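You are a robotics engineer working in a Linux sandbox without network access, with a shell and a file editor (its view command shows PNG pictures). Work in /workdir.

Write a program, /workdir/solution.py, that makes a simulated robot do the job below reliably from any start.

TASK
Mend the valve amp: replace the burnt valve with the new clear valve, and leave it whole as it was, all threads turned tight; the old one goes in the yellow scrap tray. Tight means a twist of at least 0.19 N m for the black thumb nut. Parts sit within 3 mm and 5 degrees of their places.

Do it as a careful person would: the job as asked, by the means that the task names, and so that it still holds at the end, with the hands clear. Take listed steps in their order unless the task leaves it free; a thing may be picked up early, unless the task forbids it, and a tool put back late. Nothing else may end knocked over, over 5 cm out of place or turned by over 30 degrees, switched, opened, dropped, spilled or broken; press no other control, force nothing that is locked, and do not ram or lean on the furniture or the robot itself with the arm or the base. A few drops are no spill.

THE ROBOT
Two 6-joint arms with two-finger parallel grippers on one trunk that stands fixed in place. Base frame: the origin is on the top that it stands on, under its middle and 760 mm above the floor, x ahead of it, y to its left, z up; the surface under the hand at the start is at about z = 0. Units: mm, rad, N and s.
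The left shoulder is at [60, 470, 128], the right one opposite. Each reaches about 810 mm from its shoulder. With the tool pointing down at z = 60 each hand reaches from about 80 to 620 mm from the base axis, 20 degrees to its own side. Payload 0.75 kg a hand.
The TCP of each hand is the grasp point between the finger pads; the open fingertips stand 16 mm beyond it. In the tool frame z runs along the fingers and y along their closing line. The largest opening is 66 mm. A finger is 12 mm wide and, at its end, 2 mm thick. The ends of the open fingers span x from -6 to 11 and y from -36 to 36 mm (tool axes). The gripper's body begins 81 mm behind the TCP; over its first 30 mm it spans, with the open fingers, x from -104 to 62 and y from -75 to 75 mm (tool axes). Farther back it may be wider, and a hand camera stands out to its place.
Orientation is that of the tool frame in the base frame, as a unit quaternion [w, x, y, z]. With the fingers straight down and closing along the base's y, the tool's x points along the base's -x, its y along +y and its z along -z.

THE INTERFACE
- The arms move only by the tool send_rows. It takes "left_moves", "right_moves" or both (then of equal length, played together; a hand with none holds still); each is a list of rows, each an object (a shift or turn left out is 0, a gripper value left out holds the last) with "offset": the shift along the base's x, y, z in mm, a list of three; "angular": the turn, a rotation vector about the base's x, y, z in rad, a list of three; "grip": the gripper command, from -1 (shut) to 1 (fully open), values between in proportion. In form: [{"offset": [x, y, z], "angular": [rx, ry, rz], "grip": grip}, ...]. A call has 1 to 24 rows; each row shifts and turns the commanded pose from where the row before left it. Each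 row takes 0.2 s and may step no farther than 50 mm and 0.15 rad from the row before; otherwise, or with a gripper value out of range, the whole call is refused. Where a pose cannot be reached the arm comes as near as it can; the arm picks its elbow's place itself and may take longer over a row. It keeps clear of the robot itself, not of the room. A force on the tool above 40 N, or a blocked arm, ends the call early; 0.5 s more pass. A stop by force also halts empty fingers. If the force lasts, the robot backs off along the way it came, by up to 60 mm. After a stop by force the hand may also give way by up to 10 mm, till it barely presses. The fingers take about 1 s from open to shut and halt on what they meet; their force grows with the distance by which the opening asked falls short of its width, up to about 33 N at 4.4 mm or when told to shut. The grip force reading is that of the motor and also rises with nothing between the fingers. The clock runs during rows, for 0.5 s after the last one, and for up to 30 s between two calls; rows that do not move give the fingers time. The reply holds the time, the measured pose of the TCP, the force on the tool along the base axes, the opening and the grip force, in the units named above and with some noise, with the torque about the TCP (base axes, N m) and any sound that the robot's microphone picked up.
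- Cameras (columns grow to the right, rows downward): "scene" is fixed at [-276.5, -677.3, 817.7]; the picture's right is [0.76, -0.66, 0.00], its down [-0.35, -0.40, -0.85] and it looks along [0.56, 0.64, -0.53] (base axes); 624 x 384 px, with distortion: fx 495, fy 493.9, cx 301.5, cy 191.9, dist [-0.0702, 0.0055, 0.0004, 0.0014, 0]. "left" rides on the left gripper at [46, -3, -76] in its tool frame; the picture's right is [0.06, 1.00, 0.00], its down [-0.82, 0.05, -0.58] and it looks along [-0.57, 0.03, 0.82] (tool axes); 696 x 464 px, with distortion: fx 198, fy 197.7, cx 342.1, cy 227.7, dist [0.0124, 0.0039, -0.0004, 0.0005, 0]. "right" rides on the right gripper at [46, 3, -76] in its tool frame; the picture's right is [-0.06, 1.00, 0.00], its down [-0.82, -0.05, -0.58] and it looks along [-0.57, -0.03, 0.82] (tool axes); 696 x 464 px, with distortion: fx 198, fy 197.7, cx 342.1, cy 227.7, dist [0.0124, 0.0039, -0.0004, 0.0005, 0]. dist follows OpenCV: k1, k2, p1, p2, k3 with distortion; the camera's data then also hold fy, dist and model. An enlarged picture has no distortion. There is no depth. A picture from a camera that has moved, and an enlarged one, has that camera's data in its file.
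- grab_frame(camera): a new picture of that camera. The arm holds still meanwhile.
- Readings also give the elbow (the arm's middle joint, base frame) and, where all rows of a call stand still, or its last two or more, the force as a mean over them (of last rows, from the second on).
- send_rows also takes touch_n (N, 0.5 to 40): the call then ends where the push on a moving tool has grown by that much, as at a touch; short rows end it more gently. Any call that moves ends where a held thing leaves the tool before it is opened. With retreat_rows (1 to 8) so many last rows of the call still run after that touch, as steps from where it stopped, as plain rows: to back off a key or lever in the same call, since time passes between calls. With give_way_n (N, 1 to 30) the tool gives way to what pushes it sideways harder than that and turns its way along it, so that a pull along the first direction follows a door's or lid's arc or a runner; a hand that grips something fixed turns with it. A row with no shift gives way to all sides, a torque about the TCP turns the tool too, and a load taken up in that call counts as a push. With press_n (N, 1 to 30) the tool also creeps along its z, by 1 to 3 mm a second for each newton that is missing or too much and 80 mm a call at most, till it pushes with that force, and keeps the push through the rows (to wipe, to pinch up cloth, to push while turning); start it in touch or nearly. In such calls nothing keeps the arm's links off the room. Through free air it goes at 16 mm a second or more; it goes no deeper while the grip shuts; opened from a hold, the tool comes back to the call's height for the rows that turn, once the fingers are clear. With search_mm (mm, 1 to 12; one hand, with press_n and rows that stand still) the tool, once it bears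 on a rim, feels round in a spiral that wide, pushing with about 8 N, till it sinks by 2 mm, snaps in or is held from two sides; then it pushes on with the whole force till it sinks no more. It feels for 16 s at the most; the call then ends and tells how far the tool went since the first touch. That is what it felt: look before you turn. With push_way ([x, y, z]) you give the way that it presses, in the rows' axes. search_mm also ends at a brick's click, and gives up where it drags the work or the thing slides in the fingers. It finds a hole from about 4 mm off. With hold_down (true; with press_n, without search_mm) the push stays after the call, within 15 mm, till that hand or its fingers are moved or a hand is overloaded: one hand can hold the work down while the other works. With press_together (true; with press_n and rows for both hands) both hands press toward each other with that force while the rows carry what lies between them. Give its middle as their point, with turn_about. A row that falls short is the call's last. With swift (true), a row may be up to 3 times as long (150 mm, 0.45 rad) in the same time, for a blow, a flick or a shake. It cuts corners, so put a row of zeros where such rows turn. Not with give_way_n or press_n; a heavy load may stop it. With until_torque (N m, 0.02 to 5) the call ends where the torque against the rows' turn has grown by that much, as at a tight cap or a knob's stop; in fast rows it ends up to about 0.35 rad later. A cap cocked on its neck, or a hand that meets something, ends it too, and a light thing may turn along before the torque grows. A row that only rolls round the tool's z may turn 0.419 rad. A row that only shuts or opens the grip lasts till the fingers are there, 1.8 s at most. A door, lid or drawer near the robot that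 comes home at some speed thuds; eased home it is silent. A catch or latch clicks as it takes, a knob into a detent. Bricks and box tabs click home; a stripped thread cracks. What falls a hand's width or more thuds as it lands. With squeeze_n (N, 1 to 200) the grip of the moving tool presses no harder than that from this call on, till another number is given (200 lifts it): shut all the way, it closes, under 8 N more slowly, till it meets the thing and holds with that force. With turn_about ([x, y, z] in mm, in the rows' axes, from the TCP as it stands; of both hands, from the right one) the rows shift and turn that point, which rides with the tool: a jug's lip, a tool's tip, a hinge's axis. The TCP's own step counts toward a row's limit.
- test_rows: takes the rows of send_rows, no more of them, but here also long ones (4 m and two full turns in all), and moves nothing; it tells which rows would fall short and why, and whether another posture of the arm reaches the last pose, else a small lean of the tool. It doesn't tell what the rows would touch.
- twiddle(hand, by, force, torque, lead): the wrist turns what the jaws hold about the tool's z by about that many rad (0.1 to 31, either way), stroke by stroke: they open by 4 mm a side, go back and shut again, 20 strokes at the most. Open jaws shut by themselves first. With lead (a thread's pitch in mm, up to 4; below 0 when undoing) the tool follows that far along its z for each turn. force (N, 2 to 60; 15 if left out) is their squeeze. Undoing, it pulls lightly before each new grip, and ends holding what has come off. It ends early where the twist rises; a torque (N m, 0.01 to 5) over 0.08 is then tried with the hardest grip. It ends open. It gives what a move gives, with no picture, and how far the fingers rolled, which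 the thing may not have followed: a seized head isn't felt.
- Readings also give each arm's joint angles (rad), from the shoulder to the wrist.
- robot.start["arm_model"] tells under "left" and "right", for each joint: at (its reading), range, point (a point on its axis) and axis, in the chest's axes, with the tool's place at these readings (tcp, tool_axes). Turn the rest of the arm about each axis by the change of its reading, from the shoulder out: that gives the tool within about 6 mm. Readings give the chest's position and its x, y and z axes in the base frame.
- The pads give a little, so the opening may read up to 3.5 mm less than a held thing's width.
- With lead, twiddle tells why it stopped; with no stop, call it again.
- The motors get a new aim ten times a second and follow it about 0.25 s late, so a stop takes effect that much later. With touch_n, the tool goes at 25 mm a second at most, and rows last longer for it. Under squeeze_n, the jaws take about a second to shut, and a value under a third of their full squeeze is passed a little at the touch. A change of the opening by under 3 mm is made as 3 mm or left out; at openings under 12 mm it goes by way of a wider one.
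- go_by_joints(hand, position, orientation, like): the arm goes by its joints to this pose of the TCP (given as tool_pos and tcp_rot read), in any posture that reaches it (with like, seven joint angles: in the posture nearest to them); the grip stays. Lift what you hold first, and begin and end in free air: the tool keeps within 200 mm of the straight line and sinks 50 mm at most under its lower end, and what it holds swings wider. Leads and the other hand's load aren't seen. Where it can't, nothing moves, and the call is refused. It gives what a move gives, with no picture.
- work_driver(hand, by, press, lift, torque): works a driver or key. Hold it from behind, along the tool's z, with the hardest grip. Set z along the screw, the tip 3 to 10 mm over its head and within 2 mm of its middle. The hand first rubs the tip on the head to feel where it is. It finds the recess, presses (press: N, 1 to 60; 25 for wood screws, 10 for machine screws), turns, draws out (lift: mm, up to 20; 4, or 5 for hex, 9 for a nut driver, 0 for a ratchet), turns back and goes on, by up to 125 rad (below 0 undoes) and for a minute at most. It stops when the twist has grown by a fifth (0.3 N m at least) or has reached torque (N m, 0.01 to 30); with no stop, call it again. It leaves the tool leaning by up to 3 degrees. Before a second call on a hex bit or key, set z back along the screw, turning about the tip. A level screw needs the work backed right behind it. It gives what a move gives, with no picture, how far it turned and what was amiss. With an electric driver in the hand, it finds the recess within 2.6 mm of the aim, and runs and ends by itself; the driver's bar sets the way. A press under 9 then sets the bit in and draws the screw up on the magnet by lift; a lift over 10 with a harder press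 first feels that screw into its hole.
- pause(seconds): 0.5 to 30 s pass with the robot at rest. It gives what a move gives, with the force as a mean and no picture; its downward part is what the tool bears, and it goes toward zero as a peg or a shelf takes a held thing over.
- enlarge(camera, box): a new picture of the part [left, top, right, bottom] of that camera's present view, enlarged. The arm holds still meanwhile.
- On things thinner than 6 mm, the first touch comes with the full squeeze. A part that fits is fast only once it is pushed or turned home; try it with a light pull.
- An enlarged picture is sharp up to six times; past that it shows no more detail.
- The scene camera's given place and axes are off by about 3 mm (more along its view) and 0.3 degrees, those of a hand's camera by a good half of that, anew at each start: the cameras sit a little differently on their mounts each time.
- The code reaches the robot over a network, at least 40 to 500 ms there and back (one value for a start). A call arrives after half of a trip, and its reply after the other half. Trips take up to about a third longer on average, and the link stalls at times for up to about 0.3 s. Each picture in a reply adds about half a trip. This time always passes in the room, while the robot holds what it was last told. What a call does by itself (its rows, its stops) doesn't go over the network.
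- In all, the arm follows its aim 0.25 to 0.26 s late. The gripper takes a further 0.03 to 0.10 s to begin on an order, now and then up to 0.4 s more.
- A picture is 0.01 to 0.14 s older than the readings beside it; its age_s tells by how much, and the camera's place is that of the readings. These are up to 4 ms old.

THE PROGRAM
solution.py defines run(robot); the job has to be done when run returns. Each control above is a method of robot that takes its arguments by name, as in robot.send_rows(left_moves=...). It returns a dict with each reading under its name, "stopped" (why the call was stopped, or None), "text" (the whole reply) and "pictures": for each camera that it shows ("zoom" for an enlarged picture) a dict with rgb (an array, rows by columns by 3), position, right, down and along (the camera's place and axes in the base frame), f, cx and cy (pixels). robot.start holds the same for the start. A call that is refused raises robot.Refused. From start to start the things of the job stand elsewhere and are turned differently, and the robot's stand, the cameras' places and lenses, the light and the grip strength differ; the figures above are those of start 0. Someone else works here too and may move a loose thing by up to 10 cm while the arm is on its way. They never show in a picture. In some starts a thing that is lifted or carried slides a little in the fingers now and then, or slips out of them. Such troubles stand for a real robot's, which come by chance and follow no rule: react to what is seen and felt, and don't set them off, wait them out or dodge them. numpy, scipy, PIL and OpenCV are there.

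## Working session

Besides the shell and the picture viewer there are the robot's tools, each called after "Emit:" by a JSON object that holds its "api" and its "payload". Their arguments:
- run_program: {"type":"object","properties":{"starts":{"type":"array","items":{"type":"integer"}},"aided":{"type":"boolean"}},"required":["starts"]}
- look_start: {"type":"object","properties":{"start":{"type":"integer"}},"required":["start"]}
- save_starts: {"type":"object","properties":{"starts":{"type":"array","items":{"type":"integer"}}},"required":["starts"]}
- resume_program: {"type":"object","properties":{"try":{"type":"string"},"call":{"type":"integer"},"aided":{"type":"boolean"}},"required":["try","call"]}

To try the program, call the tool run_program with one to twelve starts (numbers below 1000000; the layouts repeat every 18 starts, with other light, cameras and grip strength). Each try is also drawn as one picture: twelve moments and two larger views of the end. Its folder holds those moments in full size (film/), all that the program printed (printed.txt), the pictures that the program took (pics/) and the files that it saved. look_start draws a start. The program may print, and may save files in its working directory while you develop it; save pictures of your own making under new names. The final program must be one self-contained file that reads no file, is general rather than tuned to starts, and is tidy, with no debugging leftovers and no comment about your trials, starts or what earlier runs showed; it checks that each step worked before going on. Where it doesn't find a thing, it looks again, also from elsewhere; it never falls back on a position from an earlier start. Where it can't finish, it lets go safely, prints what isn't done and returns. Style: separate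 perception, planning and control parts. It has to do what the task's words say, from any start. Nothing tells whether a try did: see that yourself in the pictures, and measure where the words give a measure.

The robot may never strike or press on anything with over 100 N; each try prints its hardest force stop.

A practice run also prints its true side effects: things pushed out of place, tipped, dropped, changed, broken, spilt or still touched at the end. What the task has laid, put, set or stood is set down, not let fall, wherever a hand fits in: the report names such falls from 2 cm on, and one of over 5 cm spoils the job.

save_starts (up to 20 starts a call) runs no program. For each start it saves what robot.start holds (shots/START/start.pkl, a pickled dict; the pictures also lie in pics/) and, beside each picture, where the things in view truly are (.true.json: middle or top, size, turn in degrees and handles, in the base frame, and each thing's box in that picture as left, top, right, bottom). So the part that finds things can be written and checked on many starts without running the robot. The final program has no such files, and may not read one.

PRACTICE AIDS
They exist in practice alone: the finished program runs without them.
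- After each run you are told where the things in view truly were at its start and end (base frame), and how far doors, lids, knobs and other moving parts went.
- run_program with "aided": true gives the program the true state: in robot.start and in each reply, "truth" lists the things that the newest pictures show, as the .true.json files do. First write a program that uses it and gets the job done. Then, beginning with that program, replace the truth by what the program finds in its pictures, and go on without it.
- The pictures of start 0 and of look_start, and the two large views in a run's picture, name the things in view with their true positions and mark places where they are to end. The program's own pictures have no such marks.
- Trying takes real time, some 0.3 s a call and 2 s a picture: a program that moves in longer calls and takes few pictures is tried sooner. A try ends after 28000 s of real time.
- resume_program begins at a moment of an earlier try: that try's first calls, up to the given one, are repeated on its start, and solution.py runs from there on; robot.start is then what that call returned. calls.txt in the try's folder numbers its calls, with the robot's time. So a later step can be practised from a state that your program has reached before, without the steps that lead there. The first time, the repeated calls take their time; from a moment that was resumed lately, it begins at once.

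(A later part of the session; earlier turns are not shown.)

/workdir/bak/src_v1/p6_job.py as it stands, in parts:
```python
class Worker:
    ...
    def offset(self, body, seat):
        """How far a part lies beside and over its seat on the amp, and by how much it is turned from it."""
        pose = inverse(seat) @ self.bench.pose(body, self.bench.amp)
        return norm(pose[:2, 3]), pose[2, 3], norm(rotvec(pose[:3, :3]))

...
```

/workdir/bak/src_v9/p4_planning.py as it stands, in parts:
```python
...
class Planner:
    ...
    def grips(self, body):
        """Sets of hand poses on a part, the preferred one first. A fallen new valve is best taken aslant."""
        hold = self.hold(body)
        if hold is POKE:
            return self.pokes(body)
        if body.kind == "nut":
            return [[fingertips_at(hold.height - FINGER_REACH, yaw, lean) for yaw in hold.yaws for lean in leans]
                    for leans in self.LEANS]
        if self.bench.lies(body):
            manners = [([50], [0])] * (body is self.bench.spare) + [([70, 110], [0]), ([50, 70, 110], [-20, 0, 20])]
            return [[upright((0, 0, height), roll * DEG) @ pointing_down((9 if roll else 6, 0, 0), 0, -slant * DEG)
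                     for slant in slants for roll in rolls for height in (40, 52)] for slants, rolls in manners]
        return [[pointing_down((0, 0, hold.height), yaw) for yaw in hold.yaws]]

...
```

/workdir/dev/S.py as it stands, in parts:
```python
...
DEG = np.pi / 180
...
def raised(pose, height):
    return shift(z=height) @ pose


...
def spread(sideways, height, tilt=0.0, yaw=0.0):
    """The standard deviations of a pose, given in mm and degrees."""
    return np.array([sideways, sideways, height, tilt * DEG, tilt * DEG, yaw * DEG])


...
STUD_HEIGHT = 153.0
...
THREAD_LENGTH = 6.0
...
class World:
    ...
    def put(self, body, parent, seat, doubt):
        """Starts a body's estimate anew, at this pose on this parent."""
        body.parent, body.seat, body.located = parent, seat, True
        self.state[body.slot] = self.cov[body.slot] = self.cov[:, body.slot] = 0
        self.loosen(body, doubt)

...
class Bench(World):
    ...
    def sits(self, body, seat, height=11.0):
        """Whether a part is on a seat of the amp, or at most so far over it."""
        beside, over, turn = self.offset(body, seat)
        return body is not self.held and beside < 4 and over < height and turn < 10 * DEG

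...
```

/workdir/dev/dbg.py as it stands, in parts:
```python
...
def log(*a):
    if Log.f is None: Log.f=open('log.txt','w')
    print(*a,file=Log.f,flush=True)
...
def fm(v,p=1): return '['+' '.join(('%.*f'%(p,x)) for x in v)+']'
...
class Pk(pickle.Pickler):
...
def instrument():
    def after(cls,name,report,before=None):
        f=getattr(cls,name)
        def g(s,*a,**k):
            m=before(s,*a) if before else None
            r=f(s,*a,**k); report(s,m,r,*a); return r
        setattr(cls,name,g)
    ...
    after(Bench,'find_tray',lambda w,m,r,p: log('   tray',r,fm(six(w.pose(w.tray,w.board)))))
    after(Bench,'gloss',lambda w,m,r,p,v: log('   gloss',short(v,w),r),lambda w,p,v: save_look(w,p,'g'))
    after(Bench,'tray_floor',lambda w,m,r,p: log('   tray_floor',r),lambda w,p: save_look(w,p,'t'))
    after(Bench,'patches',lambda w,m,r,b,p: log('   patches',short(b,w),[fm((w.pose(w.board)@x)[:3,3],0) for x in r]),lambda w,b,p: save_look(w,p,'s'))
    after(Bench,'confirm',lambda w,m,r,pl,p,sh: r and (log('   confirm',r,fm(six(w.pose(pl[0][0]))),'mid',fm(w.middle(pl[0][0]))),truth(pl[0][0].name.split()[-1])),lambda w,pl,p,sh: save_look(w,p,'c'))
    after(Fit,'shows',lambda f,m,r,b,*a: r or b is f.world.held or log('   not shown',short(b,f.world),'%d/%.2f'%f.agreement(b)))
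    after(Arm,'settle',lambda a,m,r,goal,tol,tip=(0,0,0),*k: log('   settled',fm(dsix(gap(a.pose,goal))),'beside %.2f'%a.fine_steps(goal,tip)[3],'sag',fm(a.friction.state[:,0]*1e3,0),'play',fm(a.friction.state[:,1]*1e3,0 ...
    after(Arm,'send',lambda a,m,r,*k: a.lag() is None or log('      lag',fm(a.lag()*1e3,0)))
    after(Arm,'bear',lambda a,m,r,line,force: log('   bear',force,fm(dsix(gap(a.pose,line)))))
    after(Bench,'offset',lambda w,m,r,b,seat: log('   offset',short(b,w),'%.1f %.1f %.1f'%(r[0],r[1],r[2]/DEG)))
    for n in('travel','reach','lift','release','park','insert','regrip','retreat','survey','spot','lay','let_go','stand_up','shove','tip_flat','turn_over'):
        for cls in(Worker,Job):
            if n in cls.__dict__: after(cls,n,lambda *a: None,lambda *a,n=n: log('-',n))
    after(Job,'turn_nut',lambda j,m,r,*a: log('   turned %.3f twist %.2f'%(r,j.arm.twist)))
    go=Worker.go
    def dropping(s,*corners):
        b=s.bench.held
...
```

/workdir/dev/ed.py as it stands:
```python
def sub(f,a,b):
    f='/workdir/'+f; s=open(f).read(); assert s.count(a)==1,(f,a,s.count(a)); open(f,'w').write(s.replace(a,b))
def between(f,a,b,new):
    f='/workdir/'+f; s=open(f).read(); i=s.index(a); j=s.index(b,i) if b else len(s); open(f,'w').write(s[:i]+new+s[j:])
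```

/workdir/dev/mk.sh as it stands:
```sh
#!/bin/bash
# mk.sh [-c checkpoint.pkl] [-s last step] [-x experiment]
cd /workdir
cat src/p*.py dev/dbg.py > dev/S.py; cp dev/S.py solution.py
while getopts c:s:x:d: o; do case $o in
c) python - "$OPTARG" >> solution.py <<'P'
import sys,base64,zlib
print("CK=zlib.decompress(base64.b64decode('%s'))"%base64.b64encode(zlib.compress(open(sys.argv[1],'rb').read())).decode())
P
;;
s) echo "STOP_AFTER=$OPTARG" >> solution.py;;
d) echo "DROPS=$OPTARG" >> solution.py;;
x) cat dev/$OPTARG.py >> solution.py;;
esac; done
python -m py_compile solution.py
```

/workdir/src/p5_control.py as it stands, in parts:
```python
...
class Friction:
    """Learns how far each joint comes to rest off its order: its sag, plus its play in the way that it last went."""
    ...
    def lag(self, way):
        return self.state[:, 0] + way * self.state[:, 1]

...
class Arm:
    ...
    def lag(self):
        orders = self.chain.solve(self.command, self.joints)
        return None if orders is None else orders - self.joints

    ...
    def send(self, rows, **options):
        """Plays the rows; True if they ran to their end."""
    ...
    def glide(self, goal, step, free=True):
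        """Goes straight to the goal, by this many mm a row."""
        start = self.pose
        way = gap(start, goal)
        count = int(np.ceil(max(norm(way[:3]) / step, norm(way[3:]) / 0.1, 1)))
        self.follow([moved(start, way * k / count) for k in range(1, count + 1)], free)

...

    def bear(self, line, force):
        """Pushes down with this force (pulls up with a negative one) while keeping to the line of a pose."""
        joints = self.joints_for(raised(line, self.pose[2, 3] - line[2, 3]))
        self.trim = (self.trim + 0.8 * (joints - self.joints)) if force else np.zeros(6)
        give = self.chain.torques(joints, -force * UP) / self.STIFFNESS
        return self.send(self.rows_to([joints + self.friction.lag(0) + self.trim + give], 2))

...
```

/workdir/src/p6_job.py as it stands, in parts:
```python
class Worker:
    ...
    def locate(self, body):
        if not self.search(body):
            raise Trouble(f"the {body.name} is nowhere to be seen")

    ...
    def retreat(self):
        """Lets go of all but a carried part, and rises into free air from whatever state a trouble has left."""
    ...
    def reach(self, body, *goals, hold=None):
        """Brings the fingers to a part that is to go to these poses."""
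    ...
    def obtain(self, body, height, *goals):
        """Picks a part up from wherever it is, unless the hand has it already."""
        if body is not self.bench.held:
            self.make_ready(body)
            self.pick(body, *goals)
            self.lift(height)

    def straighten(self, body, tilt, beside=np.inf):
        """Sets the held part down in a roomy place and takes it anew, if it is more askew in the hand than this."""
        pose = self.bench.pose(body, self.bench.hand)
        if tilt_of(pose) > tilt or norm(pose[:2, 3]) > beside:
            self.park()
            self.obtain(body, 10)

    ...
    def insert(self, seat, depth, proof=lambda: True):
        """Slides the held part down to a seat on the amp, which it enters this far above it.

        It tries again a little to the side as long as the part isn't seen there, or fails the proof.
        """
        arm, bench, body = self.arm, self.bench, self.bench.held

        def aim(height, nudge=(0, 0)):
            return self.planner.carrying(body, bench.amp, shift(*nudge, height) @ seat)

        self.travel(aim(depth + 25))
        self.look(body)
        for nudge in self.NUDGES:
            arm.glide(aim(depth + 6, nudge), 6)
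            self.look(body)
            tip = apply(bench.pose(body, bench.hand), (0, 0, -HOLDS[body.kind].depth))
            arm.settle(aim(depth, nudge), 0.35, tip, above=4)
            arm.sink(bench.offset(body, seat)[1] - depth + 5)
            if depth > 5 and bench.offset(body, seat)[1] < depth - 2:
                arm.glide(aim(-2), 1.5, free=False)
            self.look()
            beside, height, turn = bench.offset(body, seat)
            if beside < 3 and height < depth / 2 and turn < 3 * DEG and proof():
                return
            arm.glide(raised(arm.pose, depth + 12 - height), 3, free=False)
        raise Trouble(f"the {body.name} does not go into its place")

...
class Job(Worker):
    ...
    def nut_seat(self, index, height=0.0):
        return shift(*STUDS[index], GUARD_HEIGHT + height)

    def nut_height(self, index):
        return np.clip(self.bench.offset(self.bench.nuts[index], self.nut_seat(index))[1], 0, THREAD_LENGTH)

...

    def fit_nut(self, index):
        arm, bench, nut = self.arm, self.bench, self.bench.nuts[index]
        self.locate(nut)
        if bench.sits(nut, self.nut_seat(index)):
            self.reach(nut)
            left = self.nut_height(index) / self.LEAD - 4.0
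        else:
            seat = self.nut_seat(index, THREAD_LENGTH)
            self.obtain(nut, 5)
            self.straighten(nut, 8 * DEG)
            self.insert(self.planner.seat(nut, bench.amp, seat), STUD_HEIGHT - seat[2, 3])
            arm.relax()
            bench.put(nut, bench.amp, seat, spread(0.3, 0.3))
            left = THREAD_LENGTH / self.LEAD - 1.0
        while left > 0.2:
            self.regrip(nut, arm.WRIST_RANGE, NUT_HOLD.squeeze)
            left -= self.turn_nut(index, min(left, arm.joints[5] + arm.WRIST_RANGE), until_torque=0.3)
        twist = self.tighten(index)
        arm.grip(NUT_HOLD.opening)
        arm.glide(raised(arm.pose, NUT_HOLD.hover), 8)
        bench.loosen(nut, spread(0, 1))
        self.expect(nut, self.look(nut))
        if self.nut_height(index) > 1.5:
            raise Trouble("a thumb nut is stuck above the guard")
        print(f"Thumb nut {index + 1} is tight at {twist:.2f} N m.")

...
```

```bash
cd /workdir && cat src/p4_planning.py
```

```text
# ======================================================================================
# Planning
# ======================================================================================

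class Hold:
    """How a kind of part is held: the TCP's height on it, its width there, the opening before, the squeeze.

    The part reaches from depth under its own origin to top over it.
    """

    def __init__(self, height, width, opening, squeeze, depth, top, yaws):
        self.height, self.width, self.opening, self.squeeze = height, width, opening, squeeze
        self.depth, self.yaws = depth, np.radians(yaws)
        self.hover = top + FINGER_REACH - height + 25


NUT_HOLD = Hold(19.0, 2 * NUT_RADIUS - 1, 40, 22, 0.0, NUT_HEIGHT, range(0, 360, 15))
GUARD_HOLD = Hold(5.0, 2 * GUARD_HALF[0], 66, 28, GUARD_DEPTH, 0.0, (-90, 90))
FLANGE_HOLD = Hold(5.0, GUARD_DEPTH, 44, 28, 0.0, 0.0, (-90, 90))
VALVE_HOLD = Hold(52.0, 2 * GLASS_RADIUS - 1, 46, 200, PIN_LENGTH, VALVE_HEIGHT, range(0, 360, 15))
POKE = Hold(19.0, 0, 0, 22, 0.0, NUT_HEIGHT, range(90, 271, 15))
HOLDS = {"nut": NUT_HOLD, "guard": GUARD_HOLD, "valve": VALVE_HOLD}


def hand_distance(points, opening):
    """How far each point (tool frame) lies from the fingers, their crossbar, the camera and the bracket opposite."""
    x, y, z = points[:, 0], abs(points[:, 1]), points[:, 2]
    back = FINGER_REACH - z
    finger = np.max([-back, opening / 2 - y, 0.9 * (y - opening / 2 - np.minimum(3 + 0.45 * back, 25)),
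                     0.95 * (abs(x) - np.minimum(7 + 0.33 * back, 29))], axis=0)
    crossbar = np.max([z + 78, abs(x) - 36, y - 76], axis=0)
    camera = np.max([z + 60, abs(x - 50) - 20, y - 14], axis=0)
    bracket = np.max([z + 85, abs(x + 70) - 39, y - 28], axis=0)
    return np.min([finger, crossbar, camera, bracket], axis=0)


def room_for(poses, points, hold):
    """The least distance between these points and the hand at these poses, when it is open for a hold."""
    return min(hand_distance(apply(inverse(pose), points), hold.opening).min() for pose in poses)


def fingertips_at(height, yaw, lean):
    """A tool pose with the fingertips just past the z axis, and their lower corners at this height."""
    tips = 3.5 * np.sin(lean) * heading_way(yaw) + (height + 6 * abs(np.sin(lean))) * UP
    return pointing_down(tips, yaw, lean) @ shift(z=-FINGER_REACH)


class Planner:
    """Chooses grasps, parking places and ways that the arm can reach and that keep the hand clear."""

    ROOM = 12.0
    SWING_AT = 52.0
    LEANS = [np.radians(leans) for leans in ([0], [-18, 18], [-27, 27], [-36, 36])]

    def __init__(self, bench):
        self.bench, self.chain = bench, bench.chain

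    def bearing(self, point):
        """The heading from the shoulder to a point."""
        x, y = point[:2] - self.chain.shoulder[:2]
        return np.arctan2(y, x)

    def wrist_turn(self, pose):
        return abs(wrap(yaw_of(pose) - self.bearing(pose[:3, 3])))

    def joints(self, pose):
        """The joint readings for a pose that the arm reaches with some height to spare, or None."""
        joints = self.bench.joints_for(pose, self.chain.zero)
        if joints is None:
            return None
        joints[5] = wrap(joints[5])
        spare = self.bench.joints_for(raised(pose, 12), joints)
        return joints if self.chain.allows(joints) and self.chain.allows(spare) else None

    def workable(self, pose):
        """Whether the arm gets well over a pose, with its wrist bent enough to make fine moves."""
        joints = self.joints(raised(pose, 30))
        return joints is not None and joints[4] > 0.55

    def within_reach(self, pose):
        """The pose, leaning outward as little as it takes for the arm to reach it."""
        axis = np.cross(heading_way(self.bearing(pose[:3, 3])), UP)
        for lean in np.radians(range(0, 51, 3)):
            leaning = moved(pose, np.r_[0, 0, 0, axis * lean])
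            if self.joints(leaning) is not None:
                return leaning
        raise Trouble("a place is out of the arm's reach")

    def obstacles(self, *ignored):
        layout = self.bench.layout(self.bench.state)
        return np.vstack([apply(layout[body][0], solid.skin) for body in self.bench.parts
                          if body not in ignored and body.parent is not self.bench.hand
                          for solid in body.solids if solid.planes is not None])

    def fence(self):
        """Points to keep off: the arm's foot, the trunk, and beyond the board's far side, where things may stand."""
        board, foot = self.bench.pose(self.bench.board), self.chain.shoulder[:2]
        far = np.sign(board[:2, 0] @ (board[:2, 3] - foot)) * (MAT_HALF[0] + 50)
        return np.vstack([lathe([(130, 20), (130, 50), (100, 50), (70, 80), (70, 110), (70, 130)], foot),
                          cylinder(75, range(0, 301, 20)),
                          apply(board, [(far, y, z) for y in range(-300, 301, 15) for z in (60, 110, 160)])])

    def hold(self, body):
        return FLANGE_HOLD if self.bench.on_edge(body) else HOLDS[body.kind]

    def extent(self, body, pose):
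        """The corners of a part at a pose."""
        return apply(pose, np.vstack([-HOLDS[body.kind].depth * UP, *(solid.points for solid in body.solids)]))

    def flanks(self, body):
        """The frames, on a fallen part, along whose x axes it may be pushed."""
        if body is not self.bench.guard:
            return [inverse(lying(NUT_HEIGHT, yaw)) for yaw in (0, np.pi)]
        pose = self.bench.pose(body)
        heights = self.extent(body, pose)[:, 2]
        level = inverse(pose) @ upright((*pose[:2, 3], heights.min() + 3), yaw_of(pose))
        spots = [(10, 0), (-16, -95), (-16, 95)] if heights.max() < MAT_HEIGHT + CHASSIS_HEIGHT + 10 else []
        return [level @ upright((0, y, 0), yaw) @ shift(x) for x, y in spots for yaw in (0, np.pi)]

    def pokes(self, body):
        """Sets of poses for the shut fingers before a fallen part, first those that push it toward free room."""
        others = cKDTree(apply(inverse(self.bench.pose(body)), np.vstack([self.obstacles(body), self.fence()])))
        skin, middle = np.vstack([solid.skin for solid in body.solids]), self.bench.middle(body, body)
        flanks = by_score((others.query(middle + 25 * flank[:3, 0])[0], flank) for flank in self.flanks(body))
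        sets = ([flank @ shift(-20) @ fingertips_at(2, yaw, lean) for yaw in POKE.yaws for lean in leans]
                for flank in flanks for leans in self.LEANS)
        return ([pose for pose in poses if room_for([pose], skin, POKE) > 1] for poses in sets)

    def tops(self, body):
        """Sets of frames for a grip on the uppermost face of a nut or the guard, the preferred one first."""
        if self.bench.upturned(body):
            return [[shift(y=y) @ UNDERSIDE for y in (-self.SWING_AT, self.SWING_AT)]]
        top = shift()
        if self.bench.on_edge(body):
            side = np.sign(self.bench.pose(body)[2, 0])
            top = frame(rot((0, side * np.pi / 2, 0)), (side * GUARD_HALF[0], 0, -GUARD_DEPTH / 2))
        return [[top]] + [[shift(y=-y) @ top, shift(y=y) @ top] for y in (30, 55) if body is self.bench.guard]

    def grips(self, body, hold):
        """Sets of hand poses on a part, the preferred one first. A fallen new valve is best taken aslant."""
        if hold is POKE:
            return self.pokes(body)
        if body.kind != "valve":
            return [[top @ fingertips_at(hold.height - FINGER_REACH, yaw, lean)
                     for top in tops for yaw in hold.yaws for lean in leans]
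                    for tops in self.tops(body) for leans in self.LEANS]
        if self.bench.lies(body):
            manners = [([50], [0])] * (body is self.bench.spare) + [([70, 110], [0]), ([50, 70, 110], [-20, 0, 20])]
            return [[upright((0, 0, height), roll * DEG) @ pointing_down((9 if roll else 6, 0, 0), 0, -slant * DEG)
                     for slant in slants for roll in rolls for height in (40, 52)] for slants, rolls in manners]
        return [[pointing_down((0, 0, hold.height), yaw) for yaw in hold.yaws]]

    def best(self, choices, obstacles, hold):
        """Of (choice, hand poses) pairs, the choice that is reachable and roomy, with little wrist turn.

        Also gives the room that is left round the hand as it comes down to these poses, open for this hold.
        """
        points, rated = np.vstack([obstacles, self.fence()]), []
        for choice, poses in choices:
            descent = [raised(pose, height) for pose in poses for height in np.arange(0, max(111 - pose[2, 3], 1), 20)]
            room = min(self.ROOM, room_for(descent, points, hold))
            rated.append((room - max(map(self.wrist_turn, poses)), (choice, poses, room)))
        for choice, poses, room in by_score(rated):
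            if all(map(self.workable, poses)):
                return choice, room
        return None, -np.inf

    def grip(self, body, *goals, hold=None):
        """The hand's pose on a part for taking it, from above, from where it lies to these poses; or None."""
        places, obstacles, options = [self.bench.pose(body), *goals], self.obstacles(body), [(None, 0.0)]
        hold = hold or self.hold(body)
        for grips in self.grips(body, hold):
            options.append(self.best([(grip, [place @ grip for place in places]) for grip in grips], obstacles, hold))
            if options[-1][1] > 2.5:
                break
        return max(options, key=lambda option: option[1])[0]

    def carrying(self, body, support, seat):
        """The hand's pose that puts the held part at this pose on a support."""
        return self.bench.pose(support) @ seat @ self.bench.pose(self.bench.hand, body)

    def turned(self, body, support, seat, obstacles, *later):
        """A seat for the held part, turned about the vertical as suits the present grip and any later ones best.

        Also gives the room that it leaves the hand.
        """
        middle, base = apply(seat, self.bench.middle(body, body)), self.bench.pose(support)
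        grips, hold = [self.bench.pose(self.bench.hand, body), *later], self.hold(body)
        seats = [upright(middle, yaw) @ shift(*-middle) @ seat for yaw in hold.yaws - hold.yaws[0]]
        return self.best([(each, [base @ each @ grip for grip in grips]) for each in seats], obstacles, hold)

    def seat(self, body, support, seat):
        seat, room = self.turned(body, support, seat, self.obstacles(body))
        if room < 0:
            raise Trouble(f"the hand can't get the {body.name} to its place")
        return seat

    def rest(self, body):
        """How the held part rests on level ground at the origin.

        A valve that lies does so with the fingers level. A guard on its edge leans so far that it will sink flat.
        """
        if self.bench.on_edge(body):
            leaning = frame(rot((0, -50 * DEG * np.sign(self.bench.pose(body)[2, 0]), 0)))
            return raised(leaning, -self.extent(body, leaning)[:, 2].min())
        if not self.bench.lies(body):
            return raised(UNDERSIDE if self.bench.upturned(body) else shift(), HOLDS[body.kind].depth)
        roll = wrap(yaw_of(self.bench.pose(self.bench.hand, body)), np.pi)
        return shift(z=VALVE_RADIUS) @ lying(2 * VALVE_MIDDLE) @ upright((0, 0, 0), -roll)

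    def parking(self, body):
        """A free seat on the mat for the held part: the guard's next to the amp, others far from it."""
        bench, rest = self.bench, self.rest(body)
        board, amp = bench.pose(bench.board), bench.pose(bench.amp, bench.board)[:3, 3]
        shoulder, obstacles = apply(inverse(board), self.chain.shoulder), self.obstacles(body)
        others, skin = cKDTree(obstacles[:, :2]), np.vstack([solid.skin for solid in body.solids])
        rows = np.arange(25 - MAT_HALF[1], MAT_HALF[1] - 24.9, 5)
        if body is bench.guard:
            beside = (0, np.sign(shoulder[1]) * (MAT_HALF[1] + 45), -MAT_HEIGHT)
            places = [(0, y, 0) for y in sorted(rows, key=lambda y: abs(y - amp[1]))] + [beside]
            seats = [upright(place, np.pi / 2) @ rest for place in places]
        else:
            seats = [shift(x, y) @ rest for x in np.arange(-60, 61, 5) for y in rows[::-3]]
            seats.sort(key=lambda seat: 0.1 * norm(seat[:3, 3] - shoulder) - abs(seat[1, 3] - amp[1]))
        later = self.grips(body, self.hold(body))[0][:1] if bench.lies(body) else []
        turn = np.pi if bench.on_edge(body) or bench.upturned(body) else 1.3
        for least in (self.ROOM, self.ROOM / 2, 2):
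            for seat in seats:
                free = others.query(apply(board @ seat, skin)[:, :2])[0].min()
                if norm(seat[:2, 3] - shoulder[:2]) > 180 and free > least + 3:
                    seat, room = self.turned(body, bench.board, seat, obstacles, *later)
                    if room >= least and self.wrist_turn(self.carrying(body, bench.board, seat)) <= turn:
                        return seat
        raise Trouble(f"there is no free place for the {body.name}")

    def laying(self, valve, place):
        """The hand's poses that stand a held valve's foot beyond a place and then let the valve swing down on it."""
        length = norm(apply(self.bench.pose(valve, self.bench.hand), (0, 0, -PIN_LENGTH)))
        points, rated = self.obstacles(valve, self.bench.tray), []
        for lean in np.radians([20, 30, 40, 50]):
            for turn in np.radians(range(-60, 61, 15)):
                yaw = self.bearing(place) + turn
                foot = place + 36 * heading_way(yaw)
                poses = [pointing_down(foot + length * (np.cos(t) * UP - np.sin(t) * heading_way(yaw))
                                       + 2 * np.sin(t) * UP, yaw, lean) for t in np.linspace(lean, 72 * DEG, 12)]
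                rated.append((min(room_for(poses, points, VALVE_HOLD), self.ROOM) / 2 - abs(turn) - 3 * lean, poses))
        for poses in by_score(rated):
            if all(self.joints(pose) is not None for pose in (raised(poses[0], 50), poses[-1])):
                return poses
        raise Trouble("the place for the valve is out of the arm's reach")

    def tipping(self, guard):
        """The hand's poses that let the guard, held by a flange, down on a free place."""
        goal = self.carrying(guard, self.bench.board, self.parking(guard))
        return [raised(goal, height) for height in range(25, -3, -3)]

    def swinging(self, guard):
        """The hand's poses that draw the held, upturned guard up from a free place till it hangs, and lay it over."""
        place, length, ways = self.bench.pose(self.bench.board) @ self.parking(guard), GUARD_HALF[1] + self.SWING_AT, []
        for yaw in (0, np.pi):
            start = place @ upright((0, 0, 0), yaw) @ self.bench.pose(self.bench.hand, guard)
            pinch = apply(start, (FINGER_REACH - 5) * UP)
            along, hand = (pinch - place[:3, 3]) * (1, 1, 0) / self.SWING_AT, shift(*-pinch) @ start
            foot, leaning = place[:3, 3] + 85 * along, frame(rot(20 * DEG * np.cross(along, UP))) @ hand
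            arc = [foot + length * (np.cos(t) * UP - np.sin(t) * along) for t in np.radians(range(0, 85, 3))]
            for first in (pinch, pinch - 25 * along):
                rise = np.linspace(first + 15 * UP, foot + (length + 12) * UP, 26)
                poses = [shift(*at) @ hand for at in rise] + [shift(*at) @ leaning for at in (rise[-1], *arc)]
                ways.append((poses, [shift(*first) @ hand, poses[len(rise)], poses[-1]]))
        poses, room = self.best(ways, self.obstacles(guard), GUARD_HOLD)
        if room < 0:
            raise Trouble("there is no room to turn the guard over")
        return poses

    def over(self, pose):
        """The pose, raised till the fingers and what they hold are well above the amp."""
        held, lowest = self.bench.held, pose[2, 3] - FINGER_REACH
        if held:
            lowest = min(lowest, self.extent(held, pose @ self.bench.pose(held, self.bench.hand))[:, 2].min())
        return raised(pose, max(MAT_HEIGHT + STUD_HEIGHT + 25 - lowest, 0))

    def way(self, *corners):
        """Poses along straight lines through the corners, closer where they sink; they may lean to stay in reach."""
        poses = []
        for start, end in zip(corners, corners[1:]):
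            step = gap(start, end)
            count = int(np.ceil(max(norm(step[:3]) / 32, -step[2] / 20, norm(step[3:]) / 0.12, 0.01)))
            poses += [self.within_reach(moved(start, step * k / count)) for k in range(1, count + 1)]
        return poses

    def view(self, point, height, along=None, ahead=0.0):
        """A pose at this height from which the camera sees the point clear of the fingers, or None.

        The picture's width runs along the y axis of the pose along, if one is given. The line of sight
        runs the given angle ahead of the tool's axis.
        """
        yaw = self.bearing(point)
        if along is not None:
            yaw += wrap(yaw_of(along) - yaw, np.pi)
        for lean in np.radians(range(0, 51, 5)):
            pose = pointing_down((0, 0, 0), yaw, lean)
            eye = apply(pose, self.bench.camera.seat[:3, 3])
            sight = np.tan(lean + ahead) * heading_way(yaw) - UP
            pose[:3, 3] = point - sight * (height + eye[2] - point[2]) - eye
            if self.joints(pose) is not None:
                return pose
        return None

    def views(self, points, *manner):
        return (view for view in (self.view(point, *manner) for point in points) if view is not None)

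    def overviews(self, mat):
        """Views of a whole mat from high above."""
        return self.views([apply(mat, (0, y, 0)) for y in (0, 70, -70)], 330, mat, 9 * DEG)

    def sweep(self):
        """Views of the room before the arm."""
        x, y, _ = self.chain.shoulder
        return self.views([np.array([x + 220, y * share, 0]) for share in (0.5, 0, 1)], 330, np.eye(4), 9 * DEG)

    def search_views(self, body):
        """Views that cover the board and its surroundings, beginning where a part was last seen."""
        board = self.bench.pose(self.bench.board)
        grid = [(x, y, 0) for x in (-150, -50, 50) for y in (-270, -135, 0, 135, 270)]
        first = np.clip(apply(inverse(board), body.last_seen), grid[0], grid[-1])
        grid.sort(key=lambda point: norm(point - first))
        return self.views(apply(board, [first, *grid]), 290, board, 6 * DEG)
```

```bash
cd /workdir/dev && cat > e1.py <<'E'
from ed import *
sub('src/p5_control.py','''    def bear(self, line, force):
''','''    def feel_in(self):
        """Feels round with the held part, which bears on a rim, till it sinks. The order is not known afterwards."""
        self.send([{}], press_n=6, search_mm=3)

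    def bear(self, line, force):
''')
sub('src/p6_job.py','''        It tries again a little to the side as long as the part isn't seen there, or fails the proof.
''','''        A nut that lands on its stud's rim is felt in. It all begins again a little to the side
        as long as the part isn't seen at the seat, or fails the proof.
''')
sub('src/p6_job.py','''            if depth > 5 and bench.offset(body, seat)[1] < depth - 2:
                arm.glide(aim(-2), 1.5, free=False)
''','''            entered = bench.offset(body, seat)[1] < depth - 2
            if entered and depth > 5:
                arm.glide(aim(-2), 1.5, free=False)
            elif body.kind == "nut":
                arm.feel_in()
''')
sub('src/p6_job.py','''            arm.glide(raised(arm.pose, depth + 12 - height), 3, free=False)
''','''            if body.kind == "nut":
                self.retreat()
            else:
                arm.glide(raised(arm.pose, depth + 12 - height), 3, free=False)
''')
between('src/p6_job.py','''    def fit_nut(self, index):''','''        while left > 0.2:''','''    def start_nut(self, index):
        """Sets a nut on the top of its stud's thread, and lets go of it."""
        bench, nut, seat = self.bench, self.bench.nuts[index], self.nut_seat(index, THREAD_LENGTH)
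        self.obtain(nut, 5)
        self.straighten(nut, 8 * DEG)
        self.insert(self.planner.seat(nut, bench.amp, seat), STUD_HEIGHT - seat[2, 3])
        bench.put(nut, bench.amp, seat, spread(0.3, 0.3))
        self.retreat()

    def fit_nut(self, index):
        arm, bench, nut = self.arm, self.bench, self.bench.nuts[index]
        self.locate(nut)
        fresh = not bench.sits(nut, self.nut_seat(index))
        if fresh:
            self.start_nut(index)
        self.reach(nut)
        left = THREAD_LENGTH / self.LEAD - 1.0 if fresh else self.nut_height(index) / self.LEAD - 4.0
''')
sub('dev/dbg.py',"""    after(Arm,'bear',""","""    ex=Friction.explains
    def explains(f,lag,way):
        if lag is None or abs(lag-f.lag(way)).max()>0.03: log('   ODD',None if lag is None else fm((lag-f.lag(way))*1e3,0))
        return ex(f,lag,way)
    Friction.explains=explains
    after(Arm,'bear',""")
E
python e1.py && cd .. && grep -n "def sits" -A8 src/p3*.py && bash dev/mk.sh
```

```text
src/p3_search.py:199:    def sits(self, body, seat, height=11.0):
src/p3_search.py-200-        """Whether a part is on a seat of the amp, or at most so far over it."""
src/p3_search.py-201-        beside, over, turn = self.offset(body, seat)
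src/p3_search.py-202-        return body is not self.held and beside < 4 and over < height and turn < 10 * DEG
src/p3_search.py-203-
src/p3_search.py-204-    def in_tray(self, body):
src/p3_search.py-205-        middle = self.middle(body, self.tray)
src/p3_search.py-206-        return body is not self.held and np.all(abs(middle[:2]) < np.subtract(TRAY_HALF, 15)) and middle[2] < 28
src/p3_search.py-207-
```

Emit:
{"api": "run_program", "payload": {"starts": [250,258,247], "aided": true}}

```text
start 250: the program ran to its end; ended at 657 s after 490 calls; force stops 0; side effects: none; picture: runs/095_start250/film.png
truly, at the start (base frame, mm): red valve amp middle [258.0, 150.0, 88.0], turned -90.0 degrees; steel valve guard middle [240.0, 150.0, 146.0], turned -90.0 degrees; clear valve middle [240.0, 186.0, 103.0], turned -90.0 degrees; clear valve middle [220.0, -35.0, 54.0], turned -90.0 degrees; black thumb nut middle [240.0, 242.0, 158.0], turned -90.0 degrees; black thumb nut middle [240.0, 58.0, 158.0], turned -90.0 degrees; burnt valve middle [240.0, 114.0, 103.0], turned -90.0 degrees; amp scrap top [309.0, -82.0, 15.0], turned -90.0 degrees; music box lid middle [268.0, -630.0, 80.0], turned to -0.0 degrees (shut 0.0, open 100.0); valve amp leaflet middle [464.0, 356.0, 133.0], turned -90.0 degrees; coffee mill crank middle [490.0, -383.0, 101.0], turned to 0.0 degrees (shut 0.0, open 360.0); coffee bean jar middle [470.0, -470.0, 50.0], turned -90.0 degrees; soda stand head middle [530.0, 70.0, 385.0], slid to 0.0 (shut 0.0, open 150.0); music box crank middle [280.0, -657.0, 40.0], turned to 0.0 degrees (shut 0.0, open 360.0); music box middle [270.0, -630.0, 38.0], turned -90.0 degrees; coffee pot middle [270.0, -263.0, 45.0],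 turned 90.0 degrees
truly, at the end (base frame, mm): red valve amp middle [257.0, 151.0, 88.0], turned -90.0 degrees; steel valve guard middle [240.0, 150.0, 145.0], turned -90.0 degrees; clear valve middle [239.0, 187.0, 103.0], turned -90.0 degrees; clear valve middle [239.0, 115.0, 103.0], turned -91.0 degrees; black thumb nut middle [240.0, 243.0, 158.0], turned -151.0 degrees; black thumb nut middle [238.0, 59.0, 158.0], turned -133.0 degrees; burnt valve middle [312.0, -78.0, 30.0], turned 172.0 degrees; amp scrap top [309.0, -82.0, 15.0], turned -90.0 degrees; music box lid middle [268.0, -630.0, 80.0], turned to -0.0 degrees (shut 0.0, open 100.0); coffee mill crank middle [490.0, -383.0, 101.0], turned to 0.0 degrees (shut 0.0, open 360.0); coffee bean jar middle [470.0, -470.0, 50.0], turned -90.0 degrees; repair work board middle [265.0, 150.0, 13.0], turned -90.0 degrees; music box crank middle [280.0, -657.0, 40.0], turned to 0.0 degrees (shut 0.0, open 360.0); music box middle [270.0, -630.0, 38.0], turned -90.0 degrees; coffee pot middle [270.0, -263.0, 45.0], turned 90.0 degrees; soda stand head middle [530.0, 70.0, 385.0], slid to 0.0 (shut 0.0, open 150.0)
truly, parts that move: music box lid turns from 0 (shut) to 100 (open) degrees: -0 at the start, -0 to -0 on the way, -0 at the end; coffee mill crank turns from 0 (shut) to 360 (open) degrees: 0 at the start, 0 to 0 on the way, 0 at the end; soda stand head slides from 0 (shut) to 150 (open) mm: 0 at the start, 0 to 0 on the way, 0 at the end; music box crank turns from 0 (shut) to 360 (open) degrees: 0 at the start, 0 to 0 on the way, 0 at the end; soda siphon stand gas button slides from 0 (shut) to 6 (open) mm: -0 at the start, -0 to -0 on the way, -0 at the end
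Thumb nut 1 is tight at 0.36 N m.
Thumb nut 2 is tight at 0.38 N m.
The amp is mended.

start 258: the program ran to its end; ended at 645 s after 494 calls; force stops 0; side effects: none; picture: runs/095_start258/film.png
truly, at the start (base frame, mm): red valve amp middle [258.0, 150.0, 88.0], turned -90.0 degrees; steel valve guard middle [240.0, 150.0, 146.0], turned -90.0 degrees; clear valve middle [240.0, 186.0, 103.0], turned -90.0 degrees; clear valve middle [220.0, -35.0, 54.0], turned -90.0 degrees; black thumb nut middle [240.0, 242.0, 158.0], turned -90.0 degrees; black thumb nut middle [240.0, 58.0, 158.0], turned -90.0 degrees; burnt valve middle [240.0, 114.0, 103.0], turned -90.0 degrees; amp scrap top [309.0, -82.0, 15.0], turned -90.0 degrees; music box lid middle [268.0, -630.0, 80.0], turned to -0.0 degrees (shut 0.0, open 100.0); valve amp leaflet middle [464.0, 356.0, 133.0], turned -90.0 degrees; coffee mill crank middle [490.0, -383.0, 101.0], turned to 0.0 degrees (shut 0.0, open 360.0); soda stand head middle [530.0, 70.0, 385.0], slid to 0.0 (shut 0.0, open 150.0); coffee bean jar middle [470.0, -470.0, 50.0], turned -90.0 degrees; soda siphon stand gas button middle [530.0, 70.0, 411.0], slid to -0.0 (shut 0.0, open 6.0); music box crank middle [280.0, -657.0, 40.0], turned to 0.0 degrees (shut 0.0, open 360.0); music box middle [270.0, -630.0, 38.0], turned -90.0 degrees
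truly, at the end (base frame, mm): red valve amp middle [257.0, 151.0, 88.0], turned -90.0 degrees; steel valve guard middle [239.0, 151.0, 145.0], turned -90.0 degrees; clear valve middle [239.0, 187.0, 103.0], turned -90.0 degrees; clear valve middle [239.0, 115.0, 103.0], turned -91.0 degrees; black thumb nut middle [240.0, 243.0, 158.0], turned -139.0 degrees; black thumb nut middle [238.0, 59.0, 158.0], turned -136.0 degrees; burnt valve middle [311.0, -76.0, 31.0], turned 172.0 degrees; amp scrap top [309.0, -82.0, 15.0], turned -90.0 degrees; music box lid middle [268.0, -630.0, 80.0], turned to -0.0 degrees (shut 0.0, open 100.0); coffee mill crank middle [490.0, -383.0, 101.0], turned to 0.0 degrees (shut 0.0, open 360.0); coffee bean jar middle [470.0, -470.0, 50.0], turned -90.0 degrees; repair work board middle [265.0, 150.0, 13.0], turned -90.0 degrees; music box crank middle [280.0, -657.0, 40.0], turned to 0.0 degrees (shut 0.0, open 360.0); music box middle [270.0, -630.0, 38.0], turned -90.0 degrees; coffee pot middle [270.0, -263.0, 45.0], turned 90.0 degrees; soda stand head middle [530.0, 70.0, 385.0], slid to 0.0 (shut 0.0, open 150.0)
truly, parts that move: music box lid turns from 0 (shut) to 100 (open) degrees: -0 at the start, -0 to -0 on the way, -0 at the end; coffee mill crank turns from 0 (shut) to 360 (open) degrees: 0 at the start, 0 to 0 on the way, 0 at the end; soda stand head slides from 0 (shut) to 150 (open) mm: 0 at the start, 0 to 0 on the way, 0 at the end; soda siphon stand gas button slides from 0 (shut) to 6 (open) mm: -0 at the start, -0 to -0 on the way, -0 at the end; music box crank turns from 0 (shut) to 360 (open) degrees: 0 at the start, 0 to 0 on the way, 0 at the end
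Thumb nut 1 is tight at 0.40 N m.
Thumb nut 2 is tight at 0.35 N m.
The amp is mended.

start 247: the program ran to its end; ended at 710 s after 512 calls; force stops 0; side effects: none; picture: runs/095_start247/film.png
truly, at the start (base frame, mm): red valve amp middle [258.0, 150.0, 88.0], turned -90.0 degrees; steel valve guard middle [240.0, 150.0, 146.0], turned -90.0 degrees; clear valve middle [240.0, 186.0, 103.0], turned -90.0 degrees; clear valve middle [220.0, -35.0, 54.0], turned -90.0 degrees; black thumb nut middle [240.0, 242.0, 158.0], turned -90.0 degrees; black thumb nut middle [240.0, 58.0, 158.0], turned -90.0 degrees; burnt valve middle [240.0, 114.0, 103.0], turned -90.0 degrees; amp scrap top [309.0, -82.0, 15.0], turned -90.0 degrees; music box lid middle [268.0, -630.0, 80.0], turned to -0.0 degrees (shut 0.0, open 100.0); coffee mill crank middle [490.0, -383.0, 101.0], turned to 0.0 degrees (shut 0.0, open 360.0); coffee bean jar middle [470.0, -470.0, 50.0], turned -90.0 degrees; valve amp leaflet middle [464.0, 356.0, 133.0], turned -90.0 degrees; music box crank middle [280.0, -657.0, 40.0], turned to 0.0 degrees (shut 0.0, open 360.0); music box middle [270.0, -630.0, 38.0], turned -90.0 degrees; coffee pot middle [270.0, -263.0, 45.0], turned 90.0 degrees; soda stand head middle [530.0, 70.0, 385.0], slid to 0.0 (shut 0.0, open 150.0)
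truly, at the end (base frame, mm): red valve amp middle [258.0, 150.0, 88.0], turned -90.0 degrees; steel valve guard middle [240.0, 150.0, 145.0], turned -90.0 degrees; clear valve middle [240.0, 186.0, 103.0], turned -90.0 degrees; clear valve middle [240.0, 114.0, 103.0], turned -90.0 degrees; black thumb nut middle [240.0, 242.0, 158.0], turned -152.0 degrees; black thumb nut middle [240.0, 58.0, 158.0], turned -134.0 degrees; burnt valve middle [313.0, -78.0, 31.0], turned 172.0 degrees; amp scrap top [309.0, -82.0, 15.0], turned -90.0 degrees; music box lid middle [268.0, -630.0, 80.0], turned to -0.0 degrees (shut 0.0, open 100.0); coffee mill crank middle [490.0, -383.0, 101.0], turned to 0.0 degrees (shut 0.0, open 360.0); coffee bean jar middle [470.0, -470.0, 50.0], turned -90.0 degrees; repair work board middle [265.0, 150.0, 13.0], turned -90.0 degrees; music box crank middle [280.0, -657.0, 40.0], turned to 0.0 degrees (shut 0.0, open 360.0); music box middle [270.0, -630.0, 38.0], turned -90.0 degrees; coffee pot middle [270.0, -263.0, 45.0], turned 90.0 degrees; soda stand head middle [530.0, 70.0, 385.0], slid to 0.0 (shut 0.0, open 150.0)
truly, parts that move: music box lid turns from 0 (shut) to 100 (open) degrees: -0 at the start, -0 to -0 on the way, -0 at the end; coffee mill crank turns from 0 (shut) to 360 (open) degrees: 0 at the start, 0 to 0 on the way, 0 at the end; music box crank turns from 0 (shut) to 360 (open) degrees: 0 at the start, 0 to 0 on the way, 0 at the end; soda stand head slides from 0 (shut) to 150 (open) mm: 0 at the start, 0 to 0 on the way, 0 at the end; soda siphon stand gas button slides from 0 (shut) to 6 (open) mm: -0 at the start, -0 to -0 on the way, -0 at the end
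Thumb nut 1 is tight at 0.37 N m.
Thumb nut 2 is tight at 0.35 N m.
The amp is mended.
```

```bash
cd /workdir && for r in 250 258 247; do echo == $r; grep -B2 "ODD" runs/095_start$r/log.txt | cut -c1-150; grep -B2 -A22 search_mm runs/095_start$r/log.txt | grep -v "lag\|settled\|  T " | cut -c1-200; done | head -150
```

```text
== 250
#197 14r [8.5 -32.1 -84.2] -0.51 t 289.2 p [313.0 -96.2 113.7] J6 -0.527 F [-4.2 9.2 -2.9] T [0.01 -0.04 -0.05] op 27.2 33.0  
      lag [6 0 -41 -1 11 5]
   ODD [-1 12 -39 4 26 1]
== 258
   offset nut1 1.8 5.7 1.4
#409 1r [0.0 0.0 0.0] 0.00 press_n=6 search_mm=3 t 534.6 p [243.5 249.3 177.0] J6 0.192 F [0.1 -1.2 3.7] T [0.04 0.07 -0.05] op 23.9 18.9 STOP stopped in row 1 (left hand): it sank and bears again, or
#410 look board:48/1.00 amp:71/0.89 guard:37/0.97 nut1:44/0.93 | hand [-25.3 92.3 165.3 1.3 0.5 -45.3] corr [0.2 -0.1 0.2 -0.1 -0.1 0.1] | held [-24.9 92.2 146.2 -0.5 1.6 -150.1] grip [0.3 -0.8 19.1 -
   offset nut1 0.2 -0.8 1.2
- retreat
#411 1r [0.0 0.0 0.0] 0.00 g40 t 535.8 p [243.6 249.4 177.0] J6 0.192 F [0.3 -0.2 -0.4] T [-0.02 0.04 0.00] op 40.0 0.0  
#412 3r [0.0 0.0 27.0] 0.00 t 537.0 p [243.1 250.4 198.2] J6 0.192 F [0.3 0.8 -2.4] T [-0.06 0.02 0.02] op 40.0 0.0  
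#413 go_by_joints t 537.8 p [242.8 250.5 197.1] J6 0.192 F [0.8 -0.3 1.0] T [0.03 0.00 0.00] op 40.0 0.0  
- reach
- travel
#414 3r [2.8 -3.6 25.2] -0.00 t 539.0 p [243.2 248.2 214.3] J6 0.192 F [-0.6 -1.1 -3.4] T [0.13 0.02 0.08] op 40.0 0.0  
#415 1r [0.0 0.0 0.0] 0.00 g40 t 539.7 p [243.2 248.2 214.3] J6 0.192 F [-0.3 -1.0 -2.1] T [0.04 0.00 0.03] op 40.0 0.0  
#416 look board:50/1.00 amp:71/0.92 guard:68/0.97 nut1:55/0.98 | hand [-25.5 91.2 202.9 -0.1 -0.2 -45.2] corr [0.3 -0.2 0.1 0.1 -0.1 -0.1]
#417 look board:33/0.67 amp:140/0.64 guard:183/0.97 nut1:151/0.87 | hand [-25.8 91.3 202.9 0.0 -0.1 -45.2] corr [-0.3 0.1 0.0 0.1 0.1 -0.0]
#418 3r [-1.0 2.4 -29.0] 0.00 t 541.4 p [243.2 248.9 193.6] J6 0.190 F [0.7 -0.9 2.2] T [0.04 0.01 -0.01] op 40.0 0.0  
#419 3r [0.3 0.1 -16.5] 0.00 t 542.6 p [244.6 250.0 176.4] J6 0.182 F [-0.4 -0.5 2.2] T [0.08 0.02 0.06] op 40.0 0.0  
== 247
#3 8r [-26.8 -172.0 -34.4] -0.00 t 4.8 p [253.2 142.6 323.9] J6 1.035 F [-2.4 3.4 -4.9] T [-0.05 -0.01 -0.07] op 66.0 0.0  
      lag [7 -21 12 -1 -14 8]
   ODD [2 -32 21 2 -12 5]
--
#6 11r [-18.7 -79.0 -122.4] -1.07 t 10.1 p [231.7 65.9 200.6] J6 0.093 F [0.2 0.3 1.7] T [0.07 0.03 0.04] op 66.0 0.1  
      lag [2 -4 -13 -0 5 -6]
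   ODD [-4 17 -42 -4 19 -8]
--
#221 14r [-89.0 66.5 -13.1] 0.61 t 331.5 p [220.0 -32.1 123.3] J6 0.185 F [4.1 -8.7 0.7] T [0.07 -0.01 -0.08] op 45.9 0.1  
      lag [4 -37 -8 -2 2 9]
   ODD [-3 -30 17 2 -7 -1]
   offset nut0 0.6 5.1 0.4
#314 1r [0.0 0.0 0.0] 0.00 press_n=6 search_mm=3 t 443.2 p [241.0 59.3 177.5] J6 0.073 F [-0.5 2.1 -2.9] T [-0.13 -0.01 0.04] op 22.4 17.4 STOP stopped in row 1 (left hand): it sank and bears again, o
#315 look board:21/1.00 amp:46/1.00 guard:158/1.00 nut0:43/0.63 | hand [-23.6 -94.8 165.9 -0.7 -0.9 -60.6] corr [0.0 -0.2 0.2 0.0 -0.1 -0.0] | held [-24.0 -93.8 144.1 -0.1 0.3 -165.0] grip [-0.1 1.0 2
   offset nut0 2.1 -2.9 0.2
- retreat
#316 1r [0.0 0.0 0.0] 0.00 g38 t 444.9 p [240.7 59.8 177.6] J6 0.073 F [0.0 1.7 -1.2] T [-0.04 0.02 -0.02] op 38.6 0.1  
#317 3r [0.0 0.0 26.8] 0.00 t 446.2 p [240.7 59.2 202.9] J6 0.073 F [-2.5 5.0 -2.3] T [-0.05 -0.07 0.00] op 38.6 0.1  
#318 go_by_joints t 447.0 p [241.1 59.0 199.6] J6 0.073 F [-0.7 -1.4 2.7] T [-0.03 -0.06 -0.02] op 38.6 0.1  
- reach
- travel
#319 3r [0.6 2.4 28.0] 0.01 t 448.3 p [238.6 61.7 210.9] J6 0.077 F [-0.1 -0.4 -2.7] T [-0.03 -0.06 -0.03] op 38.6 0.1  
#320 1r [0.0 0.0 0.0] 0.00 g40 t 449.1 p [238.6 61.7 210.9] J6 0.077 F [0.1 0.0 -1.2] T [-0.05 -0.05 -0.03] op 38.6 0.0  
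#321 look board:30/0.97 amp:50/0.88 guard:159/1.00 nut0:56/0.91 | hand [-25.7 -92.4 199.5 0.0 -0.3 -60.2] corr [0.4 -0.1 0.2 -0.1 0.0 0.1]
#322 look board:60/0.80 amp:49/1.00 guard:199/1.00 nut0:157/0.87 | hand [-25.8 -92.4 199.4 0.1 -0.2 -60.4] corr [-0.1 0.0 -0.1 0.1 0.0 -0.1]
#323 3r [0.2 2.2 -23.2] 0.01 t 451.2 p [239.1 61.6 195.1] J6 0.082 F [2.0 -5.1 1.6] T [0.03 0.02 -0.02] op 38.6 0.1  
#324 3r [-0.1 -1.7 -26.5] -0.01 t 452.4 p [239.7 61.8 178.6] J6 0.080 F [0.3 -1.1 2.5] T [0.04 0.07 0.06] op 38.6 0.1  
```

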